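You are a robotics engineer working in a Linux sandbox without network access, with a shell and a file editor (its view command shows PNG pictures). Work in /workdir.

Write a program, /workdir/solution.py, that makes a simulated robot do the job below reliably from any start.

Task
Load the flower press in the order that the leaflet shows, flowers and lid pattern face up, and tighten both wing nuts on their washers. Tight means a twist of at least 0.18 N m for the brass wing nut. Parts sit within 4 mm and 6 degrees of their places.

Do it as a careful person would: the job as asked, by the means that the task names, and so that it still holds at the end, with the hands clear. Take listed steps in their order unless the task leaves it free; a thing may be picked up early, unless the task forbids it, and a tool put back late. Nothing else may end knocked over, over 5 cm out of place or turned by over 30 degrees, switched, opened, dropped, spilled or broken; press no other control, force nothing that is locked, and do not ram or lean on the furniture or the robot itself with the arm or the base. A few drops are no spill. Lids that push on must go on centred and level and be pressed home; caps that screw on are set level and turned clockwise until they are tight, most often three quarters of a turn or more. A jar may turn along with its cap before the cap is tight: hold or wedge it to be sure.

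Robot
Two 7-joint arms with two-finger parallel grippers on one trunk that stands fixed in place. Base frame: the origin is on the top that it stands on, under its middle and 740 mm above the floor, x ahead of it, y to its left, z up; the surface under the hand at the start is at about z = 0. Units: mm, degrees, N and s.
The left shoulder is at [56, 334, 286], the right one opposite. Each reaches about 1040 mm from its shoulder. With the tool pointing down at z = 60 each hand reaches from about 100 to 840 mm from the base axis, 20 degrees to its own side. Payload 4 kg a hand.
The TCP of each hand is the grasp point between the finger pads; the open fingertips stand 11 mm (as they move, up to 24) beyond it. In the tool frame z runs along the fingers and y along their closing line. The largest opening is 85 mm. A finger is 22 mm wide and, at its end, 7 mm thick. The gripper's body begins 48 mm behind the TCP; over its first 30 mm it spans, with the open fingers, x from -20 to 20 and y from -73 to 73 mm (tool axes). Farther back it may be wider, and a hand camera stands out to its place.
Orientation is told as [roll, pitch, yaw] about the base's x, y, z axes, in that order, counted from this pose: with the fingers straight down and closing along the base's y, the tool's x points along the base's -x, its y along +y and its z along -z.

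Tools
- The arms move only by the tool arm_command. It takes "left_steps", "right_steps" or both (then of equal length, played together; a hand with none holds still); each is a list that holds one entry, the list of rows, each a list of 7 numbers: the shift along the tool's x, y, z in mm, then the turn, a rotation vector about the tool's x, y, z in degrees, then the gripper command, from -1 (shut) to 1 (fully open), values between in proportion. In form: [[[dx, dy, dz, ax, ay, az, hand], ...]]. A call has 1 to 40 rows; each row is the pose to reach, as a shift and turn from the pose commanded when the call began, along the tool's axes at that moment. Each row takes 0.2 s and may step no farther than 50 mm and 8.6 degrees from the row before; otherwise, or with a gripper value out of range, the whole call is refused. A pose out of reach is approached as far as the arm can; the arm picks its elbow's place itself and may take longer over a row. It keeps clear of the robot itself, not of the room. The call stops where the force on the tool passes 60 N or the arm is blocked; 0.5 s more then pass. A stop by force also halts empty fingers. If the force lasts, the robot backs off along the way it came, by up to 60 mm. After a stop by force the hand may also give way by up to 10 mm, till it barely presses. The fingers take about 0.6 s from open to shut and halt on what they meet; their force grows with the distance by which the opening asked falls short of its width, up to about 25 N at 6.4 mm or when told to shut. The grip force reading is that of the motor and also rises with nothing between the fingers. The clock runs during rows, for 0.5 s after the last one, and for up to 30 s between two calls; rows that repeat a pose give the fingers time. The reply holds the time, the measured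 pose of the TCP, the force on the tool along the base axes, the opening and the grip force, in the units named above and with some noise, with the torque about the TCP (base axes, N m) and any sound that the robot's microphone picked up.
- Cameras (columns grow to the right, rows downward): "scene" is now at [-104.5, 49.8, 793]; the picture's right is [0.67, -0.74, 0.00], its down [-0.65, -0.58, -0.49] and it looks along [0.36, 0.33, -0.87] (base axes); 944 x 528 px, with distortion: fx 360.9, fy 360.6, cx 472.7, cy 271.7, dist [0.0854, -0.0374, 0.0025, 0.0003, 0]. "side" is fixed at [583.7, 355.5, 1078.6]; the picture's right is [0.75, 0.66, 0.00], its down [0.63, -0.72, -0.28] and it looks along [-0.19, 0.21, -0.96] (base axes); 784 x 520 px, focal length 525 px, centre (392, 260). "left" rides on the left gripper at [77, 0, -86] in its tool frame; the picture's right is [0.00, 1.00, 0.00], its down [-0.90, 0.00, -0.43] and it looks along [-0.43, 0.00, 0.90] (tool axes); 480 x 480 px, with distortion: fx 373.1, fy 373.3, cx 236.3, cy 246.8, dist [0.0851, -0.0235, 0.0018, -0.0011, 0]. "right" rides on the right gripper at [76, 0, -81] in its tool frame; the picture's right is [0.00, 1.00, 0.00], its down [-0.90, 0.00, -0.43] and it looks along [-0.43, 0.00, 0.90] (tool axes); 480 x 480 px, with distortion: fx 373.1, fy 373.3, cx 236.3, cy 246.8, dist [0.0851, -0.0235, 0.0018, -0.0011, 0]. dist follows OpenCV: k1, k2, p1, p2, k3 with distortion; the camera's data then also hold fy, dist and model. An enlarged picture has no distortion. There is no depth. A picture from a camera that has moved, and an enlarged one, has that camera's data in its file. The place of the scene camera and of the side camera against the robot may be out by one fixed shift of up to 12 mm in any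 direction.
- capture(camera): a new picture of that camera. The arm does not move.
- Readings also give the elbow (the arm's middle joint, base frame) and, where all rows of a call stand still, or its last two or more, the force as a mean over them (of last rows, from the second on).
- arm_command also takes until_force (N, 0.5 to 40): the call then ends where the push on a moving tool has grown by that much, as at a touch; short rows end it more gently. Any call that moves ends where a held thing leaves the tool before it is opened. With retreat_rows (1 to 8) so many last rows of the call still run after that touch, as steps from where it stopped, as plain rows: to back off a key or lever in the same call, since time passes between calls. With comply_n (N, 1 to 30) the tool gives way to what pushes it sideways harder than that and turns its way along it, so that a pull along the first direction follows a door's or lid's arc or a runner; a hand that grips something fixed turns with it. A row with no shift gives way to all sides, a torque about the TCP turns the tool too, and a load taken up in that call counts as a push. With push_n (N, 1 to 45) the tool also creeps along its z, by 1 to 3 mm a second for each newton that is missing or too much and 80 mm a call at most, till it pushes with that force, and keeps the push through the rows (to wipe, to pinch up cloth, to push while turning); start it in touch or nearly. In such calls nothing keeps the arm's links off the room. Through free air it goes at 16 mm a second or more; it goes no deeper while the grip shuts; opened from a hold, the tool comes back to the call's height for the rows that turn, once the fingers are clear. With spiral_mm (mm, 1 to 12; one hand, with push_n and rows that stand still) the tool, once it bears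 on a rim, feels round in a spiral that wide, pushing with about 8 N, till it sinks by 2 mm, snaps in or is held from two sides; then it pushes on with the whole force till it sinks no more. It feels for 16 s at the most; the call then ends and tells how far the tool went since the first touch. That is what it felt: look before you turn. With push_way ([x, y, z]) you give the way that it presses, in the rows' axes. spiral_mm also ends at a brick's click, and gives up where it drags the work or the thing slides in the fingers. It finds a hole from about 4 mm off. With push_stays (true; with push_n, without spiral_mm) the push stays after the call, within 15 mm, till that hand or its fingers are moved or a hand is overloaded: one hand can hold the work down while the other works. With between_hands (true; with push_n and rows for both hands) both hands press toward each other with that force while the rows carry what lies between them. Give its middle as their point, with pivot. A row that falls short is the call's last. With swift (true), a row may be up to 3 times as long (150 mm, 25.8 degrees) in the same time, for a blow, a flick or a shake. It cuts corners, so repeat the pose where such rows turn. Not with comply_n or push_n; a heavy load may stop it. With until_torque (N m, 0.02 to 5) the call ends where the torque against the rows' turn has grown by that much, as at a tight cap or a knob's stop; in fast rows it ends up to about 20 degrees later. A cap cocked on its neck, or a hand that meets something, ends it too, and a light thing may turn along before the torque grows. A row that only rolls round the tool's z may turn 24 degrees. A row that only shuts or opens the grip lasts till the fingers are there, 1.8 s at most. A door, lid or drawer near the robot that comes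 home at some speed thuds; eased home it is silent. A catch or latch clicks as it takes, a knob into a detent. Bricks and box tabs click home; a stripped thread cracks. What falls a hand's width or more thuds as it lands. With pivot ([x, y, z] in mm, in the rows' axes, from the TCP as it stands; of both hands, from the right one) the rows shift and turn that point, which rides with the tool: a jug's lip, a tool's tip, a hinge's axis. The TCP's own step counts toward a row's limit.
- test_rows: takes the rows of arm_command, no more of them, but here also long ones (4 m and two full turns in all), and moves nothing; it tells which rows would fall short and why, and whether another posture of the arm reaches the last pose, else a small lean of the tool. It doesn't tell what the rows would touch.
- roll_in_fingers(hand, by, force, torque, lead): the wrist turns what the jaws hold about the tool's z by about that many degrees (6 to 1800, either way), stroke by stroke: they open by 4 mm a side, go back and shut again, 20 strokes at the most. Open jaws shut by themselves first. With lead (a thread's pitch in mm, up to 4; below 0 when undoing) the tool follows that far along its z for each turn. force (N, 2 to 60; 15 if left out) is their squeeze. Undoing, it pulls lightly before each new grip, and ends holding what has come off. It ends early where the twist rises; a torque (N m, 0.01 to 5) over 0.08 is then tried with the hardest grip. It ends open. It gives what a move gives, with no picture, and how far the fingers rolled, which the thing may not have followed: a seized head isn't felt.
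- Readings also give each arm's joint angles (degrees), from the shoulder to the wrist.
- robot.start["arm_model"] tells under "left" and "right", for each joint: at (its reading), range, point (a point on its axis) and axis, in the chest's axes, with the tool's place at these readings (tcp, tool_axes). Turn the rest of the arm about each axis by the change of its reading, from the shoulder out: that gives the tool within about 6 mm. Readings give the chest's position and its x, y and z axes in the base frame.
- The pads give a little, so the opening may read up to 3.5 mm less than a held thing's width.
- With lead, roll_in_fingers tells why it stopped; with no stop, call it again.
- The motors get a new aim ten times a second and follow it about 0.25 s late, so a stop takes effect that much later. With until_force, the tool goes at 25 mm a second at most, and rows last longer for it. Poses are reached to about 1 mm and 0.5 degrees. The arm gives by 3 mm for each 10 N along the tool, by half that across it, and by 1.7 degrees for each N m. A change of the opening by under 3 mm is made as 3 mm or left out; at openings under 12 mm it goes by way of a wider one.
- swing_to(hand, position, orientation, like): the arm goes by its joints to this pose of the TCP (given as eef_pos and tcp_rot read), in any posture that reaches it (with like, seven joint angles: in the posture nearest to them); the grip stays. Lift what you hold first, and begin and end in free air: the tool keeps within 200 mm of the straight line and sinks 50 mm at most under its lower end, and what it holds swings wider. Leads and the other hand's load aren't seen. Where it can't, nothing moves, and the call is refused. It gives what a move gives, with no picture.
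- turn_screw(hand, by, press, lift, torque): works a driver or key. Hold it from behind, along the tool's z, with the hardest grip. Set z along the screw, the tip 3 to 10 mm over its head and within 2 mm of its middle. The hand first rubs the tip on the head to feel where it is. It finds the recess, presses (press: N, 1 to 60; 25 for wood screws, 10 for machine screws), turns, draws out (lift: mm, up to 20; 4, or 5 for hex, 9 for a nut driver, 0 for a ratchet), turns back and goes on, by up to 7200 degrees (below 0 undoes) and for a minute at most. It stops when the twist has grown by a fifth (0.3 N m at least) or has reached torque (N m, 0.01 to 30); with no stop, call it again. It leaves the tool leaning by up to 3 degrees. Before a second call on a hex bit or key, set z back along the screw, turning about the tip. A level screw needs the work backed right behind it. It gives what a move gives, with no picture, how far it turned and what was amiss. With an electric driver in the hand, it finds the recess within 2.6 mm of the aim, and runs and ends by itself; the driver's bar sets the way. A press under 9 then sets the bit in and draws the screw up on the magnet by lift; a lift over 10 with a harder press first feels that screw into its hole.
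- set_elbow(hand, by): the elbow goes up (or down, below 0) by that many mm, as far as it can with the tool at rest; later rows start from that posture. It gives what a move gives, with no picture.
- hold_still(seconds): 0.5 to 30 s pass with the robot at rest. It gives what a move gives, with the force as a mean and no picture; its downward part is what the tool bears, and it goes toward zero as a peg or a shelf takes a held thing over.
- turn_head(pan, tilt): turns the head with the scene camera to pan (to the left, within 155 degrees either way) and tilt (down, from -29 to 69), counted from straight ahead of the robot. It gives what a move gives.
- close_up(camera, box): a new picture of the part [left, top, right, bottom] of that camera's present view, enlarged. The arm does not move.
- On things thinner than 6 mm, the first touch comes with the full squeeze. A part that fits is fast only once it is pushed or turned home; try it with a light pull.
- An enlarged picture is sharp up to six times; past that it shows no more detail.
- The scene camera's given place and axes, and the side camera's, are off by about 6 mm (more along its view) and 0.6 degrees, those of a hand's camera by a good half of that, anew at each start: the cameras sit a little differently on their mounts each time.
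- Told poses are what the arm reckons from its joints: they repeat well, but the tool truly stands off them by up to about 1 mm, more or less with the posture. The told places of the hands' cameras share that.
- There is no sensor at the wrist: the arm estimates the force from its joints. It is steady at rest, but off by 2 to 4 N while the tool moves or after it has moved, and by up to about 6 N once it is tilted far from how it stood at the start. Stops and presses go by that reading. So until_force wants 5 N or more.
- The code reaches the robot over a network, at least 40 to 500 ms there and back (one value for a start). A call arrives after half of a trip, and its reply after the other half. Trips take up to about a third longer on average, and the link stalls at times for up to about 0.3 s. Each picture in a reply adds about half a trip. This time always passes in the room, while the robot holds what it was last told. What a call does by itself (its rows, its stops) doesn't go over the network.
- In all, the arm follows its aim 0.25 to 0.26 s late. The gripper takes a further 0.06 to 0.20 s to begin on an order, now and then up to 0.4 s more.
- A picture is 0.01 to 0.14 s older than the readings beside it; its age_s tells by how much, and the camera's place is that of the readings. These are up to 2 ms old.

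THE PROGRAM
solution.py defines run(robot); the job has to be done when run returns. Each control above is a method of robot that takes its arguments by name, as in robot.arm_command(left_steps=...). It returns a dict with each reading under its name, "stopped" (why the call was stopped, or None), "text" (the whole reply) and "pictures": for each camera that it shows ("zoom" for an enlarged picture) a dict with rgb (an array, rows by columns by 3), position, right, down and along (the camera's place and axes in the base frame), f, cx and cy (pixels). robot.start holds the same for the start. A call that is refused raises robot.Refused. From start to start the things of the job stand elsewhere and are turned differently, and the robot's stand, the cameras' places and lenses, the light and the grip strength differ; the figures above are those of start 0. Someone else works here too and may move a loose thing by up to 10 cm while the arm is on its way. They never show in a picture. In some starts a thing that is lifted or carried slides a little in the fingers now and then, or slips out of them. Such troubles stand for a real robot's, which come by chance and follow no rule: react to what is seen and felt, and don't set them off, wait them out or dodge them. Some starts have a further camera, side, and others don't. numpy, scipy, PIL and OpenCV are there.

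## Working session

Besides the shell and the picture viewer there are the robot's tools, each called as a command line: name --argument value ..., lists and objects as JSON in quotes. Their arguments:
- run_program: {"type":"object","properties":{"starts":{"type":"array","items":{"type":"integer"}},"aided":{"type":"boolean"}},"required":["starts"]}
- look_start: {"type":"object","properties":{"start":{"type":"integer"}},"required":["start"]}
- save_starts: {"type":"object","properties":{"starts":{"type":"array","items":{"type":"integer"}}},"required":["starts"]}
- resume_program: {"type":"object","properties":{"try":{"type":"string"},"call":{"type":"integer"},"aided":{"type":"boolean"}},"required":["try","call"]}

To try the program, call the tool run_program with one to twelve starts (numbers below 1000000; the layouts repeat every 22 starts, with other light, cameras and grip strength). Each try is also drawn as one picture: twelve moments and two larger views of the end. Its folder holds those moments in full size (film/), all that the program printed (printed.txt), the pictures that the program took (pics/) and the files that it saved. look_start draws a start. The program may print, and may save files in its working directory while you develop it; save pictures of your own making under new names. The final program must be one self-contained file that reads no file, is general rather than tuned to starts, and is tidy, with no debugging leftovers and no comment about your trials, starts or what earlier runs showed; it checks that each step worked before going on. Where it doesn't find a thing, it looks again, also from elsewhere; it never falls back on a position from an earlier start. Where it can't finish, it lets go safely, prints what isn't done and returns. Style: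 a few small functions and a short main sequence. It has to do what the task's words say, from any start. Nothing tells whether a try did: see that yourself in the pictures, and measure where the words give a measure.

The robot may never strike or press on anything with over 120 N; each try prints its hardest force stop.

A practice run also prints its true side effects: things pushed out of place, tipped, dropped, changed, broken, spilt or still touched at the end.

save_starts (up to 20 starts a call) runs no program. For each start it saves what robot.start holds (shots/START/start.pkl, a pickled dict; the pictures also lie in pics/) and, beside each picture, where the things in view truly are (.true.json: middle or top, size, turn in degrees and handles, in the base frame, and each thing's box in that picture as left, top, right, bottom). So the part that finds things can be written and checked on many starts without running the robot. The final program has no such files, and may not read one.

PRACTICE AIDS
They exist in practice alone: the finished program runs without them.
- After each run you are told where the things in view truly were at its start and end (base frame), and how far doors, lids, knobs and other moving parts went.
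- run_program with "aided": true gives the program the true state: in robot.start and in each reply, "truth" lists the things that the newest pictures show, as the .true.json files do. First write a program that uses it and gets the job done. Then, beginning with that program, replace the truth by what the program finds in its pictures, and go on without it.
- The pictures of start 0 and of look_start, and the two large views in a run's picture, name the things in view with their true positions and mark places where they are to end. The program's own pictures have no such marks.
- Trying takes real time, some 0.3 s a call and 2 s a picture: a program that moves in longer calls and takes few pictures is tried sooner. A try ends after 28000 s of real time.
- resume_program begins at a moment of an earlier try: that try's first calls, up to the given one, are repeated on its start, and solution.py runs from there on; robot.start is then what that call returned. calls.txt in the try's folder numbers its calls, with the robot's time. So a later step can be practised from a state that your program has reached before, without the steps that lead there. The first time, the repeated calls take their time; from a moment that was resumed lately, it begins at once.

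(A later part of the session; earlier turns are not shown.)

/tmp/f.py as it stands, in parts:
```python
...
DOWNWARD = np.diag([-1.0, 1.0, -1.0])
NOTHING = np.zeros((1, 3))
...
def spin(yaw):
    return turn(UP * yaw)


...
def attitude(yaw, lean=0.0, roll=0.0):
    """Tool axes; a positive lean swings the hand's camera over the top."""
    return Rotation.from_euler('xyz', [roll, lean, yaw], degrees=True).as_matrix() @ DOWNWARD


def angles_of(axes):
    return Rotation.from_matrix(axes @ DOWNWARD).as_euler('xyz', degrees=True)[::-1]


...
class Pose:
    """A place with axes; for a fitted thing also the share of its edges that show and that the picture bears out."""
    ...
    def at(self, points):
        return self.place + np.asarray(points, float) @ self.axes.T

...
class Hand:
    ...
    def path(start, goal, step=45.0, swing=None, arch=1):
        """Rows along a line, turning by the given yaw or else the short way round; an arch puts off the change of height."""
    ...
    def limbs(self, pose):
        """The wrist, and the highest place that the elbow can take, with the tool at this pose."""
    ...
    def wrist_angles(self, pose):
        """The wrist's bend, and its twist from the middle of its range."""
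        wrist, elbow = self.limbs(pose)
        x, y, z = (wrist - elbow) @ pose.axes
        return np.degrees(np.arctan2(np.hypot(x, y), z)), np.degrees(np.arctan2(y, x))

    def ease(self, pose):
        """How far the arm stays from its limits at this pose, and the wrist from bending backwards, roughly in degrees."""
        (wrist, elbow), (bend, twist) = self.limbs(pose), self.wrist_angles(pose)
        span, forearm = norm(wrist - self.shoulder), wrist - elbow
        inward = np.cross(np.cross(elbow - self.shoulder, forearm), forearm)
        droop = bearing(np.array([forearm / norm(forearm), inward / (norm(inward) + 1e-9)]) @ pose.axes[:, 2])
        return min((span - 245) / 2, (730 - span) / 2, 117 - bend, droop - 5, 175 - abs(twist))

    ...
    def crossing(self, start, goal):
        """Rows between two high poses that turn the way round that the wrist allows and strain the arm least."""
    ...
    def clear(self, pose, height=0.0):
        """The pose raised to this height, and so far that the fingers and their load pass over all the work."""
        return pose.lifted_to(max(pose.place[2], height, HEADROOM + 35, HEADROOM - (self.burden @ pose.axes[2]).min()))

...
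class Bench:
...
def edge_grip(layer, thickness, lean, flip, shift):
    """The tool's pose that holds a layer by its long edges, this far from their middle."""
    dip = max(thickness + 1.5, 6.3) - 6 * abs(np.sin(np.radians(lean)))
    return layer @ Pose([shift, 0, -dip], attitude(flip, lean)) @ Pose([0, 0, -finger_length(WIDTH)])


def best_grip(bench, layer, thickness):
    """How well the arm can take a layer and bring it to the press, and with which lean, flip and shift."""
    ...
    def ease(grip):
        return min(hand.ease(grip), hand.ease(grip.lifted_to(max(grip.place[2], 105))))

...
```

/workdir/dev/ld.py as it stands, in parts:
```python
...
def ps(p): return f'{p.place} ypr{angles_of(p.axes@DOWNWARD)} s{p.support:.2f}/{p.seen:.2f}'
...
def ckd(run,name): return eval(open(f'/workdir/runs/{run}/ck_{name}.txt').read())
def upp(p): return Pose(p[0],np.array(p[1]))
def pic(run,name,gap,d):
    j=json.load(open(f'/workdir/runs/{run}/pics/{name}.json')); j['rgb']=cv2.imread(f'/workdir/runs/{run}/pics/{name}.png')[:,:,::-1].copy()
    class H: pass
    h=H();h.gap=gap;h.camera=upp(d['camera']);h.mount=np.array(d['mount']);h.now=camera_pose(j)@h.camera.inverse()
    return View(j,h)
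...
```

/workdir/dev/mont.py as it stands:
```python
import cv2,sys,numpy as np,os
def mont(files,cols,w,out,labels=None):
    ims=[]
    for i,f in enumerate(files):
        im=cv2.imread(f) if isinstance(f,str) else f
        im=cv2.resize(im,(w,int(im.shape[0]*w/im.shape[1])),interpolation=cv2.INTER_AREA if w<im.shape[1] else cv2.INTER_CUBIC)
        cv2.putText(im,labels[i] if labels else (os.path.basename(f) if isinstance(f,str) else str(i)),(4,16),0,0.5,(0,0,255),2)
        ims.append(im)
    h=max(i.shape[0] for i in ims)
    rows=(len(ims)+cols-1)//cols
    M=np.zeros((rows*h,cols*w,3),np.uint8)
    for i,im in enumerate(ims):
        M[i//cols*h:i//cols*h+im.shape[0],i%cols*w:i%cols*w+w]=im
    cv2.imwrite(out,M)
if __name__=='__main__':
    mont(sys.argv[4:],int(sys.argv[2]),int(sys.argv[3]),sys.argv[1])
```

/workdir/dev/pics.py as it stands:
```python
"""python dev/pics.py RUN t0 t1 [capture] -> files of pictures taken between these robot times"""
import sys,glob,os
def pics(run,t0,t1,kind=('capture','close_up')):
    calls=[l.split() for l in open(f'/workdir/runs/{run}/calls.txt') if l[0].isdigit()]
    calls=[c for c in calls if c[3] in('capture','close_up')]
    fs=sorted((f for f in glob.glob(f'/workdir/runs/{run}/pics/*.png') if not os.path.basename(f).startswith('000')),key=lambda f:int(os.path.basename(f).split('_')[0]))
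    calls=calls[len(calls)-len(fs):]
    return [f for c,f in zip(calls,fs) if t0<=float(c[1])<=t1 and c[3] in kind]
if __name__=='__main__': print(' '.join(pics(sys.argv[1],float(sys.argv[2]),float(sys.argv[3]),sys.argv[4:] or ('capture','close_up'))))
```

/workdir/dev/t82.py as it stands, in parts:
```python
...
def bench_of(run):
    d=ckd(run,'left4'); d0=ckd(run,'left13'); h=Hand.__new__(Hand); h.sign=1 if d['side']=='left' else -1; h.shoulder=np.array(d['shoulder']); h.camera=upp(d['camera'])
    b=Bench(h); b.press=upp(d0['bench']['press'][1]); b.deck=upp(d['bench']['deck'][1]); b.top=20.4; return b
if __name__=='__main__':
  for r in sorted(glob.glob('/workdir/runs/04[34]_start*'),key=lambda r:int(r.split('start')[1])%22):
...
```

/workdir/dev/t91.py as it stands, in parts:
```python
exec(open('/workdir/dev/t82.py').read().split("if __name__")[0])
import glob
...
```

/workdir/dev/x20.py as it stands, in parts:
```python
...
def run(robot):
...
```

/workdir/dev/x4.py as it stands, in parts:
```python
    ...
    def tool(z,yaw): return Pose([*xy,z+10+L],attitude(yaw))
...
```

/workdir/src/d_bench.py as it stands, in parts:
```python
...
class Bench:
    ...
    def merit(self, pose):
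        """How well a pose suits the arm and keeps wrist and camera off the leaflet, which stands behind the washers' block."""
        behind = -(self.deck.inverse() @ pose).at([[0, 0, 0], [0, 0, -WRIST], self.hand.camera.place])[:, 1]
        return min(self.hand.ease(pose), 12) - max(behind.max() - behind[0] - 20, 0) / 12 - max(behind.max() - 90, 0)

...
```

```bash
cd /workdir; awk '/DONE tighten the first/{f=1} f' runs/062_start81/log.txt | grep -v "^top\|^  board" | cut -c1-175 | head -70
```

```text
DONE tighten the first wing nut 1506.4
deck [ 436.24 -566.21    8.  ] ypr[69.02  0.    0.  ] s1.00/1.00
twist [0 0 0] 12 79
nut [ 595.68 -715.     19.56] ypr[ 38.73  -7.96 165.6 ] s0.83/1.00
nut [ 592.99 -716.4    16.71] ypr[ 31.63 -26.43 170.32] s0.61/1.00
1551s touched [ 599.3 -714.8   33.6] [121.6   0.    0.3] err [0. 0. 0.] gap 38.1 F [-1.3  0.2  2.1] T [ 0.23 -0.33 -0.05] q [-34  64   5  51  -4  66 -21] stopped in row 6 (rig
TROUBLE the fingers met something beside the part 1550.7 stopped in row 6 (right hand): the force on the tool changed by as much as was asked; the commanded pose now lies on t
twist [361.   0.   0.] 12 78
nut [ 596.24 -715.17   19.85] ypr[ 38.91  -7.07 165.76] s0.83/1.00
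nut [ 597.33 -729.06   25.02] ypr[144.57  11.66 118.33] s0.62/1.00
TROUBLE the nut does not lie as it did 1588.6 None
twist [361.   0.   0.] 12 77
nut [ 595.04 -714.41   15.32] ypr[ 35.51  -5.95 173.89] s0.79/1.00
TROUBLE the nut does not lie as it did 1615.2 None
twist [361.   0.   0.] 12 78
nut [ 596.36 -715.32   19.61] ypr[ 38.73  -6.8  166.71] s0.79/1.00
nut [ 592.85 -716.38   16.45] ypr[ 32.34 -25.55 169.28] s0.62/1.00
1655s touched [ 599.3 -715.6   33.3] [123.1   0.    0.1] err [0. 0. 0.] gap 40.8 F [-2.3  1.8  2.9] T [-0.17 -0.28  0.06] q [-27  64  23  51 -23  68 -10] stopped in row 6 (rig
TROUBLE the fingers met something beside the part 1655.4 stopped in row 6 (right hand): the force on the tool changed by as much as was asked; the commanded pose now lies on t
twist [30  0  0] 3 78
nut [ 590.46 -712.38    7.09] ypr[ 83.25 -34.46  66.52] s0.57/1.00
TROUBLE the nut is not where it was 1680.3 None
twist [30  0  0] 3 79
nut [ 590.09 -712.55    6.4 ] ypr[58.09 31.02 67.3 ] s0.89/1.00
nut [ 590.39 -712.49    6.79] ypr[57.83 30.89 67.24] s0.94/1.00
1721s at grip [ 602.5 -716.6   26.8] [177.8   0.3  -0.2] err [-0.09 -0.31 -0.2 ] gap 38.1 F [-0.6  0.7  1.2] T [-0.08 -0.18  0.01] q [-33  64   8  50  -9  66  38]  
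1726s gripped [ 604.  -716.8   29.9] [177.8   0.6  -0.3] err [ 1.41 -0.51  2.9 ] gap 22.8 F [-0.7  0.9  4.3] T [-0.15 -0.06  0.12] q [-33  64   8  50  -9  66  38]  
1737s set down [ 603.3 -581.9   83.5] [-90.    0.5   0.3] err [-0.06 -0.28 -0.24] gap 22.8 F [-1.7  0.4  1.9] T [-0.12 -0.37  0.1 ] q [-31  52 -12  69  10  60 108]  
nut [ 597.72 -595.76   60.01] ypr[145.13  31.83  64.52] s0.93/1.00
nut [ 598.2  -594.8    59.89] ypr[145.34  32.15  64.47] s0.93/1.00
1761s at grip [ 606.9 -571.3   77.6] [69.4 50.1 -0.3] err [-0.27  0.26 -0.26] gap 44.9 F [-0.5  1.3  0.3] T [ 0.02 -0.24 -0.13] q [   4   65   12   63   38   74 -125]  
1763s gripped [ 607.4 -571.4   78.6] [69.3 50.3 -0.4] err [0.23 0.16 0.74] gap 9.9 F [0.  0.9 2.6] T [-0.07 -0.17 -0.21] q [   4   65   13   63   38   74 -125]  
held [-0.13 -9.17  3.31] ypr[ -0.72  -9.45 -35.55] 0.44 0.34 9.9 26 -20 -25
TROUBLE the part sits badly in the fingers 1764.3 None
NUT ON? [ 540.23 -569.82   65.7 ] ypr[126.58 -19.39  -2.57] s0.36/1.00 [ 0.83 -4.77  7.36]
deck [ 436.2  -566.14    8.  ] ypr[69.02  0.    0.  ] s1.00/1.00
room [ 35.36 -35.36   0.  ] 30 4 39
1812s on bolt [ 539.  -565.    80.2] [159.    0.1   0.2] err [-0.4   0.06 -0.25] gap 5.4 F [-1.8  1.8  1. ] T [-0.24 -0.27  0.09] q [-42  48 -28  85  26  54 -15]  
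1815s dragged [ 518.4 -519.4   80.1] [159.    0.2   0.3] err [-0.62 -0.01 -0.35] gap 5.4 F [-1.  -1.2  1.9] T [ 0.   -0.39 -0.03] q [-39  44 -28  94  26  49 -20]  
twist [310. -12.   0.] -45 11
nut [ 583.96 -624.42    6.66] ypr[29.58  0.38 95.17] s0.91/1.00
nut [ 583.97 -624.34    6.82] ypr[29.55  0.27 95.24] s0.91/1.00
1847s at grip [ 590.4 -635.9   29.2] [ 69.  -12.2   0.2] err [-0.12 -0.79  3.16] gap 38.1 F [-2.8 -1.   6.1] T [ 0.21  0.05 -0.02] q [-27  60  19  64 -31  65 -58]  
1848s gripped [ 590.1 -637.8   36.1] [ 69.1 -12.2   0. ] err [-0.42 -2.69 10.06] gap 0.0 F [-6.1 -0.4 16.8] T [ 0.15 -0.14  0.1 ] q [-28  60  19  64 -31  66 -58]  
TROUBLE the fingers closed on nothing 1848.5 None
NUT ON? [ 516.32 -525.32   67.63] ypr[132.24  -3.95 177.59] s0.49/1.00 [-1.79 -4.11  9.29]
deck [ 436.11 -566.96    8.  ] ypr[68.9  0.   0. ] s1.00/1.00
room [ 17.5  -30.31   0.  ] 26 6 36
1884s on bolt [ 517.9 -520.9   80.4] [146.5  -0.1  -0.2] err [-0.22  0.3  -0.05] gap 5.4 F [-1.6  1.3  1.8] T [-0.15 -0.29  0.01] q [-18  40   8  94  -7  46  -5]  
1887s dragged [ 519.9 -486.1   80.5] [146.6  -0.1  -0.2] err [-0.25  0.16  0.05] gap 5.4 F [ 0.  -0.1  1.8] T [-0.02  0.   -0.01] q [-14  39   8  96  -7  45  -8]  
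twist [60  0  0] -5 7
nut [ 589.34 -627.63    7.36] ypr[65.1  -0.93 96.8 ] s0.95/0.62
1906s touched [ 596.9 -637.8   36. ] [-145.2   -0.1    0.8] err [0. 0. 0.] gap 37.1 F [-2.   0.5  2.8] T [ 0.14 -0.31 -0.04] q [-33  57  -8  66   8  57  59] stopped in row 7 (
TROUBLE the fingers met something beside the part 1905.9 stopped in row 7 (right hand): the force on the tool changed by as much as was asked; the commanded pose now lies on t
NUT ON? [ 521.22 -489.47   56.48] ypr[19.67  6.81 -0.66] s0.46/1.00 [ 2.14 -2.99 -1.87]
deck [ 433.81 -563.81    8.  ] ypr[69.11  0.    0.  ] s0.98/0.91
twist [300 -12  -5] -14 5
nut [ 589.23 -627.95    6.58] ypr[65.3   0.32 95.15] s0.91/1.00
1944s touched [ 601.4 -639.8   35.9] [ 95.6 -12.1  -0.7] err [0. 0. 0.] gap 36.7 F [-0.6  0.2  2. ] T [-0.39 -0.18 -0.02] q [-33  64   4  52 -14  73 -44] stopped in row 7 (rig
TROUBLE the fingers met something beside the part 1944.3 stopped in row 7 (right hand): the force on the tool changed by as much as was asked; the commanded pose now lies on t
NUT ON? [ 516.19 -486.47   61.95] ypr[ 125.18    8.74 -177.89] s0.48/0.99 [-3.15  0.46  3.61]
deck [ 436.13 -566.26    8.  ] ypr[68.96  0.    0.  ] s0.98/1.00
deck [ 436.53 -566.43    8.  ] ypr[69.08  0.    0.  ] s0.96/1.00
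deck [ 436.42 -566.66    8.  ] ypr[68.98  0.    0.  ] s0.97/1.00
room [ 43.3 -25.    0. ] 37 6 48
1991s on bolt [ 518.6 -487.2   80.6] [136.1   0.1   0.2] err [-0.74 -0.27  0.15] gap 5.4 F [-1.5  1.4  2.1] T [ 0.06 -0.08  0.07] q [-17  39   3  97  -2  45 -23]  
1994s dragged [ 504.8 -439.5   80.5] [136.1   0.2   0.2] err [-0.65 -0.6   0.05] gap 5.4 F [-1.5 -2.9  1.5] T [ 0.2  -0.29  0.05] q [-12  36   3 102  -2  42 -28]  
twist [0 0 0] 12 41
nut [ 582.44 -629.47   22.37] ypr[  52.1    -4.73 -175.23] s0.51/1.00
TROUBLE the nut is not where it was 2007.1 None
```

```bash
cd /workdir && grep -n -B3 "TROUBLE the bolts have not" runs/062_start{38,2,81}/log.txt | grep "tip\|TROUBLE\|through" | cut -c1-170; grep -n -B9 -A2 "TROUBLE the arm was stopped" runs/062_start21/log.txt | cut -c1-230
```

```text
runs/062_start38/log.txt-107-through [ 0.62 -0.52 56.87] ypr[-179.84   -0.24    0.3 ]
runs/062_start38/log.txt-108-tip [-1.74 -0.75  0.  ] 0.39
runs/062_start38/log.txt:109:TROUBLE the bolts have not come through the layer 353.3 None
runs/062_start38/log.txt-121-through [ 0.   -0.09 57.52] ypr[-0.15  0.27 -0.01]
runs/062_start38/log.txt-122-tip [-2.24  0.04  0.  ] 0.5
runs/062_start38/log.txt:123:TROUBLE the bolts have not come through the layer 416.5 None
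runs/062_start38/log.txt-135-through [ 0.05  0.05 57.45] ypr[-0.01  0.19  0.52]
runs/062_start38/log.txt-136-tip [ 2.08 -0.04  0.  ] 0.47
runs/062_start38/log.txt:137:TROUBLE the bolts have not come through the layer 479.4 None
runs/062_start38/log.txt-149-through [ 0.48 -0.19 57.86] ypr[-0.14 -0.25 -0.43]
runs/062_start38/log.txt-150-tip [-1.88 -0.55  0.  ] 0.38
runs/062_start38/log.txt:151:TROUBLE the bolts have not come through the layer 541.8 None
runs/062_start38/log.txt-163-through [-0.1   0.24 58.1 ] ypr[ 0.24 -0.04  0.31]
runs/062_start38/log.txt-164-tip [-2.88 -0.56  0.  ] 0.41
runs/062_start38/log.txt:165:TROUBLE the bolts have not come through the layer 604.7 None
runs/062_start2/log.txt-56-through [-0.13  0.03 57.17] ypr[-179.83    0.      0.26]
runs/062_start2/log.txt-57-tip [2.87 0.48 0.  ] 0.59
runs/062_start2/log.txt:58:TROUBLE the bolts have not come through the layer 201.1 None
runs/062_start81/log.txt-138-through [ 0.03 -0.25 57.7 ] ypr[-0.13  0.06  0.09]
runs/062_start81/log.txt-139-tip [1.93 0.41 0.  ] 0.55
runs/062_start81/log.txt:140:TROUBLE the bolts have not come through the layer 562.5 None
169-541s at grip [191.  659.2  29.5] [ 2.1  5.8 -0.1] err [-0.22  0.15 -0.19] gap 68.0 F [0.2 1.4 1.4] T [-0.07 -0.07  0.1 ] q [ -52   36   17  122  -11   26 -107]  
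170-543s gripped [191.2 659.4  29.8] [ 2.1  5.8 -0.1] err [-0.02  0.35  0.11] gap 54.0 F [0.2 1.4 1.4] T [-0.08 -0.08  0.1 ] q [ -52   36   17  122  -11   26 -107]  
171-held [ 0.33  0.17 -0.07] ypr[ 0.   -0.13 -0.18] 1.0 0.6 54.0 6 0 0
172-bolts [402.53 587.79   0.33] ypr[2.24 0.   0.  ] s0.00/0.00 [np.float64(0.91), np.float64(0.92)] 146.32
173-INJECT 0 [403.8, 557.5, 144.4]
174-TROUBLE the part has slipped out of the fingers 555.3 injected: the held thing left the tool
175-bolts [402.12 587.79  -0.09] ypr[2.22 0.   0.  ] s0.00/0.00 [np.float64(0.95), np.float64(0.91)] 145.64
176-fallen [  0.51 -32.86  34.63] ypr[ 90.34 -21.22   1.22] s0.00/0.00 0.96 2 2
177-cramp -0.5 0 False
178:TROUBLE the arm was stopped on its way 590.4 stopped in row 15 (left hand): the arm was blocked; the commanded pose is now the measured one
179-fallen [  0.86 -34.01  36.  ] ypr[ 90.26 -21.98   0.14] s0.00/0.00 0.99 2 2
180-cramp 3.1 0 False
```

```bash
cd /workdir && python - <<'E'
import sys; sys.path.insert(0,'dev')
from pics import pics
from mont import mont
fs=[];labs=[]
def add(run,t,k=('close_up',),d=1.6,last=True):
    f=pics(run,t-d,t+d,k); fs.append(f[-1] if last else f[0]); labs.append(run[9:]+'@%d'%t)
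for t in (353.3,416.5,604.7): add('062_start38',t)
add('062_start38',353.3,('capture',)); add('062_start2',201.1); add('062_start81',562.5)
for t in (1588,1680,1764.3): add('062_start81',t,d=3)
f=pics('062_start81',1738,1750,('close_up',)); fs.append(f[0]); labs.append('81 on lid')
f=pics('062_start81',1506,1530,('capture',)); fs.append(f[-1]); labs.append('81 survey')
f=pics('062_start81',1890,1906,('capture',)); fs.append(f[-1]); labs.append('81 1900')
mont(fs,6,250,'view/b.png',labs)
E
sed -n 160,186p runs/062_start21/log.txt | cut -c1-200; awk '$2>553 && $2<625' runs/062_start21/calls.txt | awk '{printf "%s:%s:%s ",$1,$2,substr($4,1,3)}'; grep -n "DONE\|^layer" runs/062_start38/log.txt | sed -n 1,16p | cut -c1-130
```

```text
518s entered [407.2 587.8  73.5] [ 2.  11.9  0.5] err [-0.38 -0.04 -0.45] gap 54.0 F [-0.7 -0.9 -2.1] T [ 0.25 -0.03 -0.22] q [ -19   41   21   98   -8   53 -140]  
held [ 0.01 -0.    0.02] ypr[-0.    0.   -0.05] 0.99 0.6 54.0 6 0 0
through [ 0.01 -0.08 57.52] ypr[-0.31  0.08  0.31]
tip [-0.06 -0.21  0.  ] 0.87
521s down [407.5 588.1  53.8] [ 2.3 11.9 -0.3] err [-0.01  0.28 -0.3 ] gap 54.0 F [-0.3 -0.5 -1.1] T [0.21 0.03 0.11] q [ -21   43   19   98   -8   51 -141]  
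bolts [402.21 587.85  -0.04] ypr[2.25 0.   0.  ] s0.00/0.00 [np.float64(0.92), np.float64(0.9)] 145.97
ON? card card False
DONE load layer 5 (card) 526.0
layer viola [189.2  659.15  15.42] ypr[ 2.24  0.16 -0.04] s1.00/1.00 viola (6, 0, 0)
541s at grip [191.  659.2  29.5] [ 2.1  5.8 -0.1] err [-0.22  0.15 -0.19] gap 68.0 F [0.2 1.4 1.4] T [-0.07 -0.07  0.1 ] q [ -52   36   17  122  -11   26 -107]  
543s gripped [191.2 659.4  29.8] [ 2.1  5.8 -0.1] err [-0.02  0.35  0.11] gap 54.0 F [0.2 1.4 1.4] T [-0.08 -0.08  0.1 ] q [ -52   36   17  122  -11   26 -107]  
held [ 0.33  0.17 -0.07] ypr[ 0.   -0.13 -0.18] 1.0 0.6 54.0 6 0 0
bolts [402.53 587.79   0.33] ypr[2.24 0.   0.  ] s0.00/0.00 [np.float64(0.91), np.float64(0.92)] 146.32
INJECT 0 [403.8, 557.5, 144.4]
TROUBLE the part has slipped out of the fingers 555.3 injected: the held thing left the tool
bolts [402.12 587.79  -0.09] ypr[2.22 0.   0.  ] s0.00/0.00 [np.float64(0.95), np.float64(0.91)] 145.64
fallen [  0.51 -32.86  34.63] ypr[ 90.34 -21.22   1.22] s0.00/0.00 0.96 2 2
cramp -0.5 0 False
TROUBLE the arm was stopped on its way 590.4 stopped in row 15 (left hand): the arm was blocked; the commanded pose is now the measured one
fallen [  0.86 -34.01  36.  ] ypr[ 90.26 -21.98   0.14] s0.00/0.00 0.99 2 2
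cramp 3.1 0 False
layer viola [403.93 553.62  35.9 ] ypr[ 92.47 -21.66  -0.02] s0.99/1.00 viola (6, 0, 0)
627s at grip [403.9 550.8  49.9] [ 92.4 -15.5  -0.1] err [-0.36  0.09 -0.38] gap 68.4 F [-1.5 -1.2 -1.1] T [ 0.38 -0.21  0.  ] q [-31  36 -13 120  50  29  64]  
628s gripped [404.1 550.5  52.7] [ 92.6 -15.6   0. ] err [-0.16 -0.21  2.42] gap 54.0 F [-2.4 -2.1  8.3] T [ 0.02  0.23 -0.12] q [-31  35 -13 120  49  30  64]  
held [ 0.01 -0.05 -0.87] ypr[0.35 0.3  0.21] 1.0 0.64 54.0 6 0 0
bolts [402.06 588.06   0.16] ypr[2.28 0.   0.  ] s0.00/0.00 [np.float64(0.95), np.float64(0.97)] 146.22
held [-0.   -0.03 -0.04] ypr[-0.    0.04  0.12] 1.0 0.64 54.0 6 0 0
283:553.3:hol 284:555.3:arm 285:556.5:arm 286:557.7:arm 287:559.1:arm 288:559.4:cap 289:559.8:clo 290:560.3:clo 291:562.1:arm 292:564.8:arm 293:565.1:cap 294:574.5:arm 295:574.8:cap 296:590.4:arm 297:591.4:arm 298:592.6:arm 299:593.5:arm 300:597.3:arm 301:597.6:cap 302:604.8:arm 303:605.1:cap 304:619.3:arm 305:619.7:cap 306:624.5:arm 24:DONE find the press 49.1
33:layer card [ 618.6  -349.06   17.35] ypr[80.92 -0.41  0.04] s0.96/1.00 card (0, 180, 0)
42:layer card [ 586.85 -429.33   18.95] ypr[45.21  1.39 -1.44] s0.96/1.00 card (0, 180, 0)
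55:DONE load layer 1 (card) 139.7
56:layer daisy [ 536.33 -336.08   15.81] ypr[81.09 -0.4   0.15] s0.97/1.00 daisy (0, 180, 0)
66:layer daisy [ 553.83 -556.09   23.77] ypr[125.01   0.42  -0.35] s0.96/1.00 daisy (6, 0, 0)
75:layer daisy [ 542.91 -555.24   23.66] ypr[32.1  -0.2  -0.11] s0.97/1.00 daisy (0, 180, 0)
88:DONE load layer 2 (daisy) 274.1
89:layer card [ 544.58 -771.     16.87] ypr[91.54 -0.53  0.07] s0.96/1.00 card (0, 180, 0)
99:layer card [ 539.56 -554.52   27.38] ypr[169.67   5.15  -0.39] s0.99/0.89 card (0, 0, 20)
113:layer card [ 539.79 -553.73   27.68] ypr[-10.3   -5.13   0.29] s0.98/0.89 card (0, 180, -20)
127:layer card [ 539.55 -553.29   27.64] ypr[169.85   5.21  -0.36] s0.98/0.89 card (0, 0, 20)
141:layer card [ 540.1  -553.27   27.4 ] ypr[-10.29  -5.17   0.36] s0.99/0.89 card (0, 180, -20)
155:layer card [ 540.72 -552.23   27.66] ypr[-10.21  -5.19   0.51] s0.99/0.89 card (0, 180, -20)
169:layer card [ 541.49 -552.08   27.65] ypr[-10.4   -5.34  -0.02] s0.98/0.89 card (0, 180, -20)
182:DONE load layer 3 (card) 674.6
```

View /workdir/view/b.png

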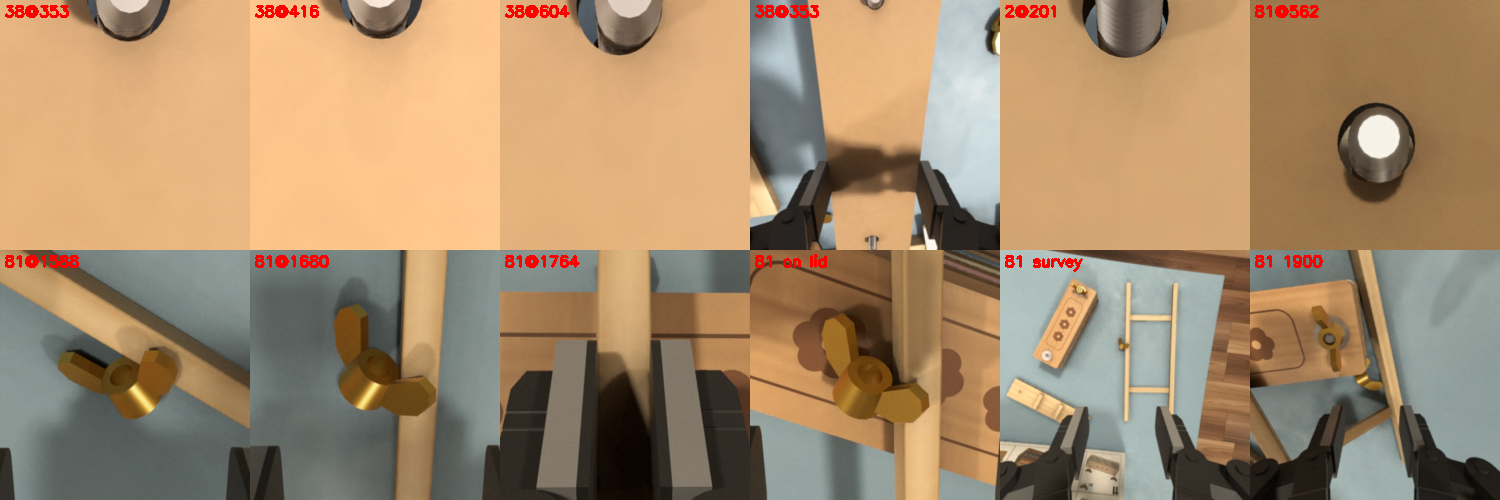

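```bash
cd /workdir; cat > dev/t94.py <<'E'
exec(open('/workdir/dev/t82.py').read().split("if __name__")[0])
from pics import pics
run='062_start21'
b=bench_of(run); h=b.hand; d=ckd(run,'left8'); b.top=d['bench']['top'][1]; b.press=Pose([402.12,587.79,0],spin(2.22)); b.deck=upp(d['bench']['deck'][1]); h.mount=np.array(d['mount'])
print('deck',ps(b.deck))
f=pics(run,574,576,('capture',))[0]; v=pic(run,os.path.basename(f)[:-4],68,d)
layer=b.press@Pose([0.51,-32.86,34.63],attitude(90.34,-21.22,1.22)@DOWNWARD)
w,c=best_grip(b,layer,3); print(w,c)
goal=edge_grip(layer,3,*c)@Pose([0,0,-110]); print('from',v.tool.place,angles_of(v.tool.axes),'to',goal.place,angles_of(goal.axes),b.merit(goal))
h.aim=v.tool; h.burden=NOTHING; h.joints=np.array([0,30,0,90,0,60,-h.sign*h.wrist_angles(v.tool)[1]])
start,over=h.clear(h.aim),h.clear(goal)
for k,r in enumerate(h.crossing(start,over)):
    wr,el=h.limbs(r)
    print(k+1,r.place.round(),angles_of(r.axes).round(),'wrist',wr.round(),'cam',r.at(h.camera.place).round(),round(h.ease(r)),round(b.merit(r)))
E
python dev/t94.py
```

```text
deck [414.75 391.31   8.  ] ypr[-6.36  0.    0.  ] s0.00/0.00
12.417348059751637 (-36, 0, 0)
from [422.82 556.64 300.05] [172.05  -0.41   0.18] to [410.94 446.62 102.58] [ 91.24 -57.21   2.1 ] -119.8096888892974
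1 [422. 548. 300.] [166.  -5.   0.] wrist [447. 544. 609.] cam [504. 529. 380.] 37 12
2 [421. 540. 299.] [160.  -9.   0.] wrist [468. 525. 605.] cam [506. 510. 373.] 34 12
3 [420. 531. 298.] [153. -14.   1.] wrist [486. 502. 599.] cam [506. 490. 365.] 31 11
4 [419. 523. 295.] [147. -18.   1.] wrist [501. 475. 590.] cam [504. 470. 354.] 30 10
5 [418. 514. 289.] [141. -22.   1.] wrist [513. 444. 576.] cam [501. 450. 341.] 30 9
6 [417. 506. 282.] [135. -27.   1.] wrist [519. 411. 559.] cam [495. 431. 325.] 30 7
7 [416. 497. 271.] [129. -31.   1.] wrist [521. 377. 537.] cam [487. 412. 306.] 32 5
8 [416. 489. 256.] [122. -35.   1.] wrist [518. 341. 509.] cam [478. 395. 283.] 34 2
9 [415. 480. 238.] [116. -40.   2.] wrist [509. 306. 476.] cam [468. 378. 256.] 37 0
10 [414. 472. 215.] [110. -44.   2.] wrist [495. 272. 437.] cam [456. 364. 224.] 40 -21
11 [413. 464. 187.] [104. -48.   2.] wrist [477. 240. 392.] cam [443. 351. 187.] 44 -57
12 [412. 455. 153.] [ 97. -53.   2.] wrist [454. 212. 340.] cam [430. 341. 144.] 48 -90
13 [411. 447. 113.] [ 91. -57.   2.] wrist [428. 187. 281.] cam [417. 332.  95.] 47 -120
```

```bash
cd /workdir; ls; md5sum solution.py old/final_run060.py; wc -l src/*.py
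```

```text
__pycache__
dev
old
pics
runs
shots
solution.py
src
start0
view
a27835bcc0f27b7573c7dfd9bdf381d6  solution.py
8cff398c40c6fc98a0ca0ca49c74077c  old/final_run060.py
  353 src/a_core.py
  106 src/b_fit.py
  178 src/c_boards.py
  258 src/d_bench.py
  293 src/e_layers.py
  161 src/f_small.py
   60 src/g_washers.py
  291 src/h_nuts.py
   51 src/z_main.py
 1751 total
```

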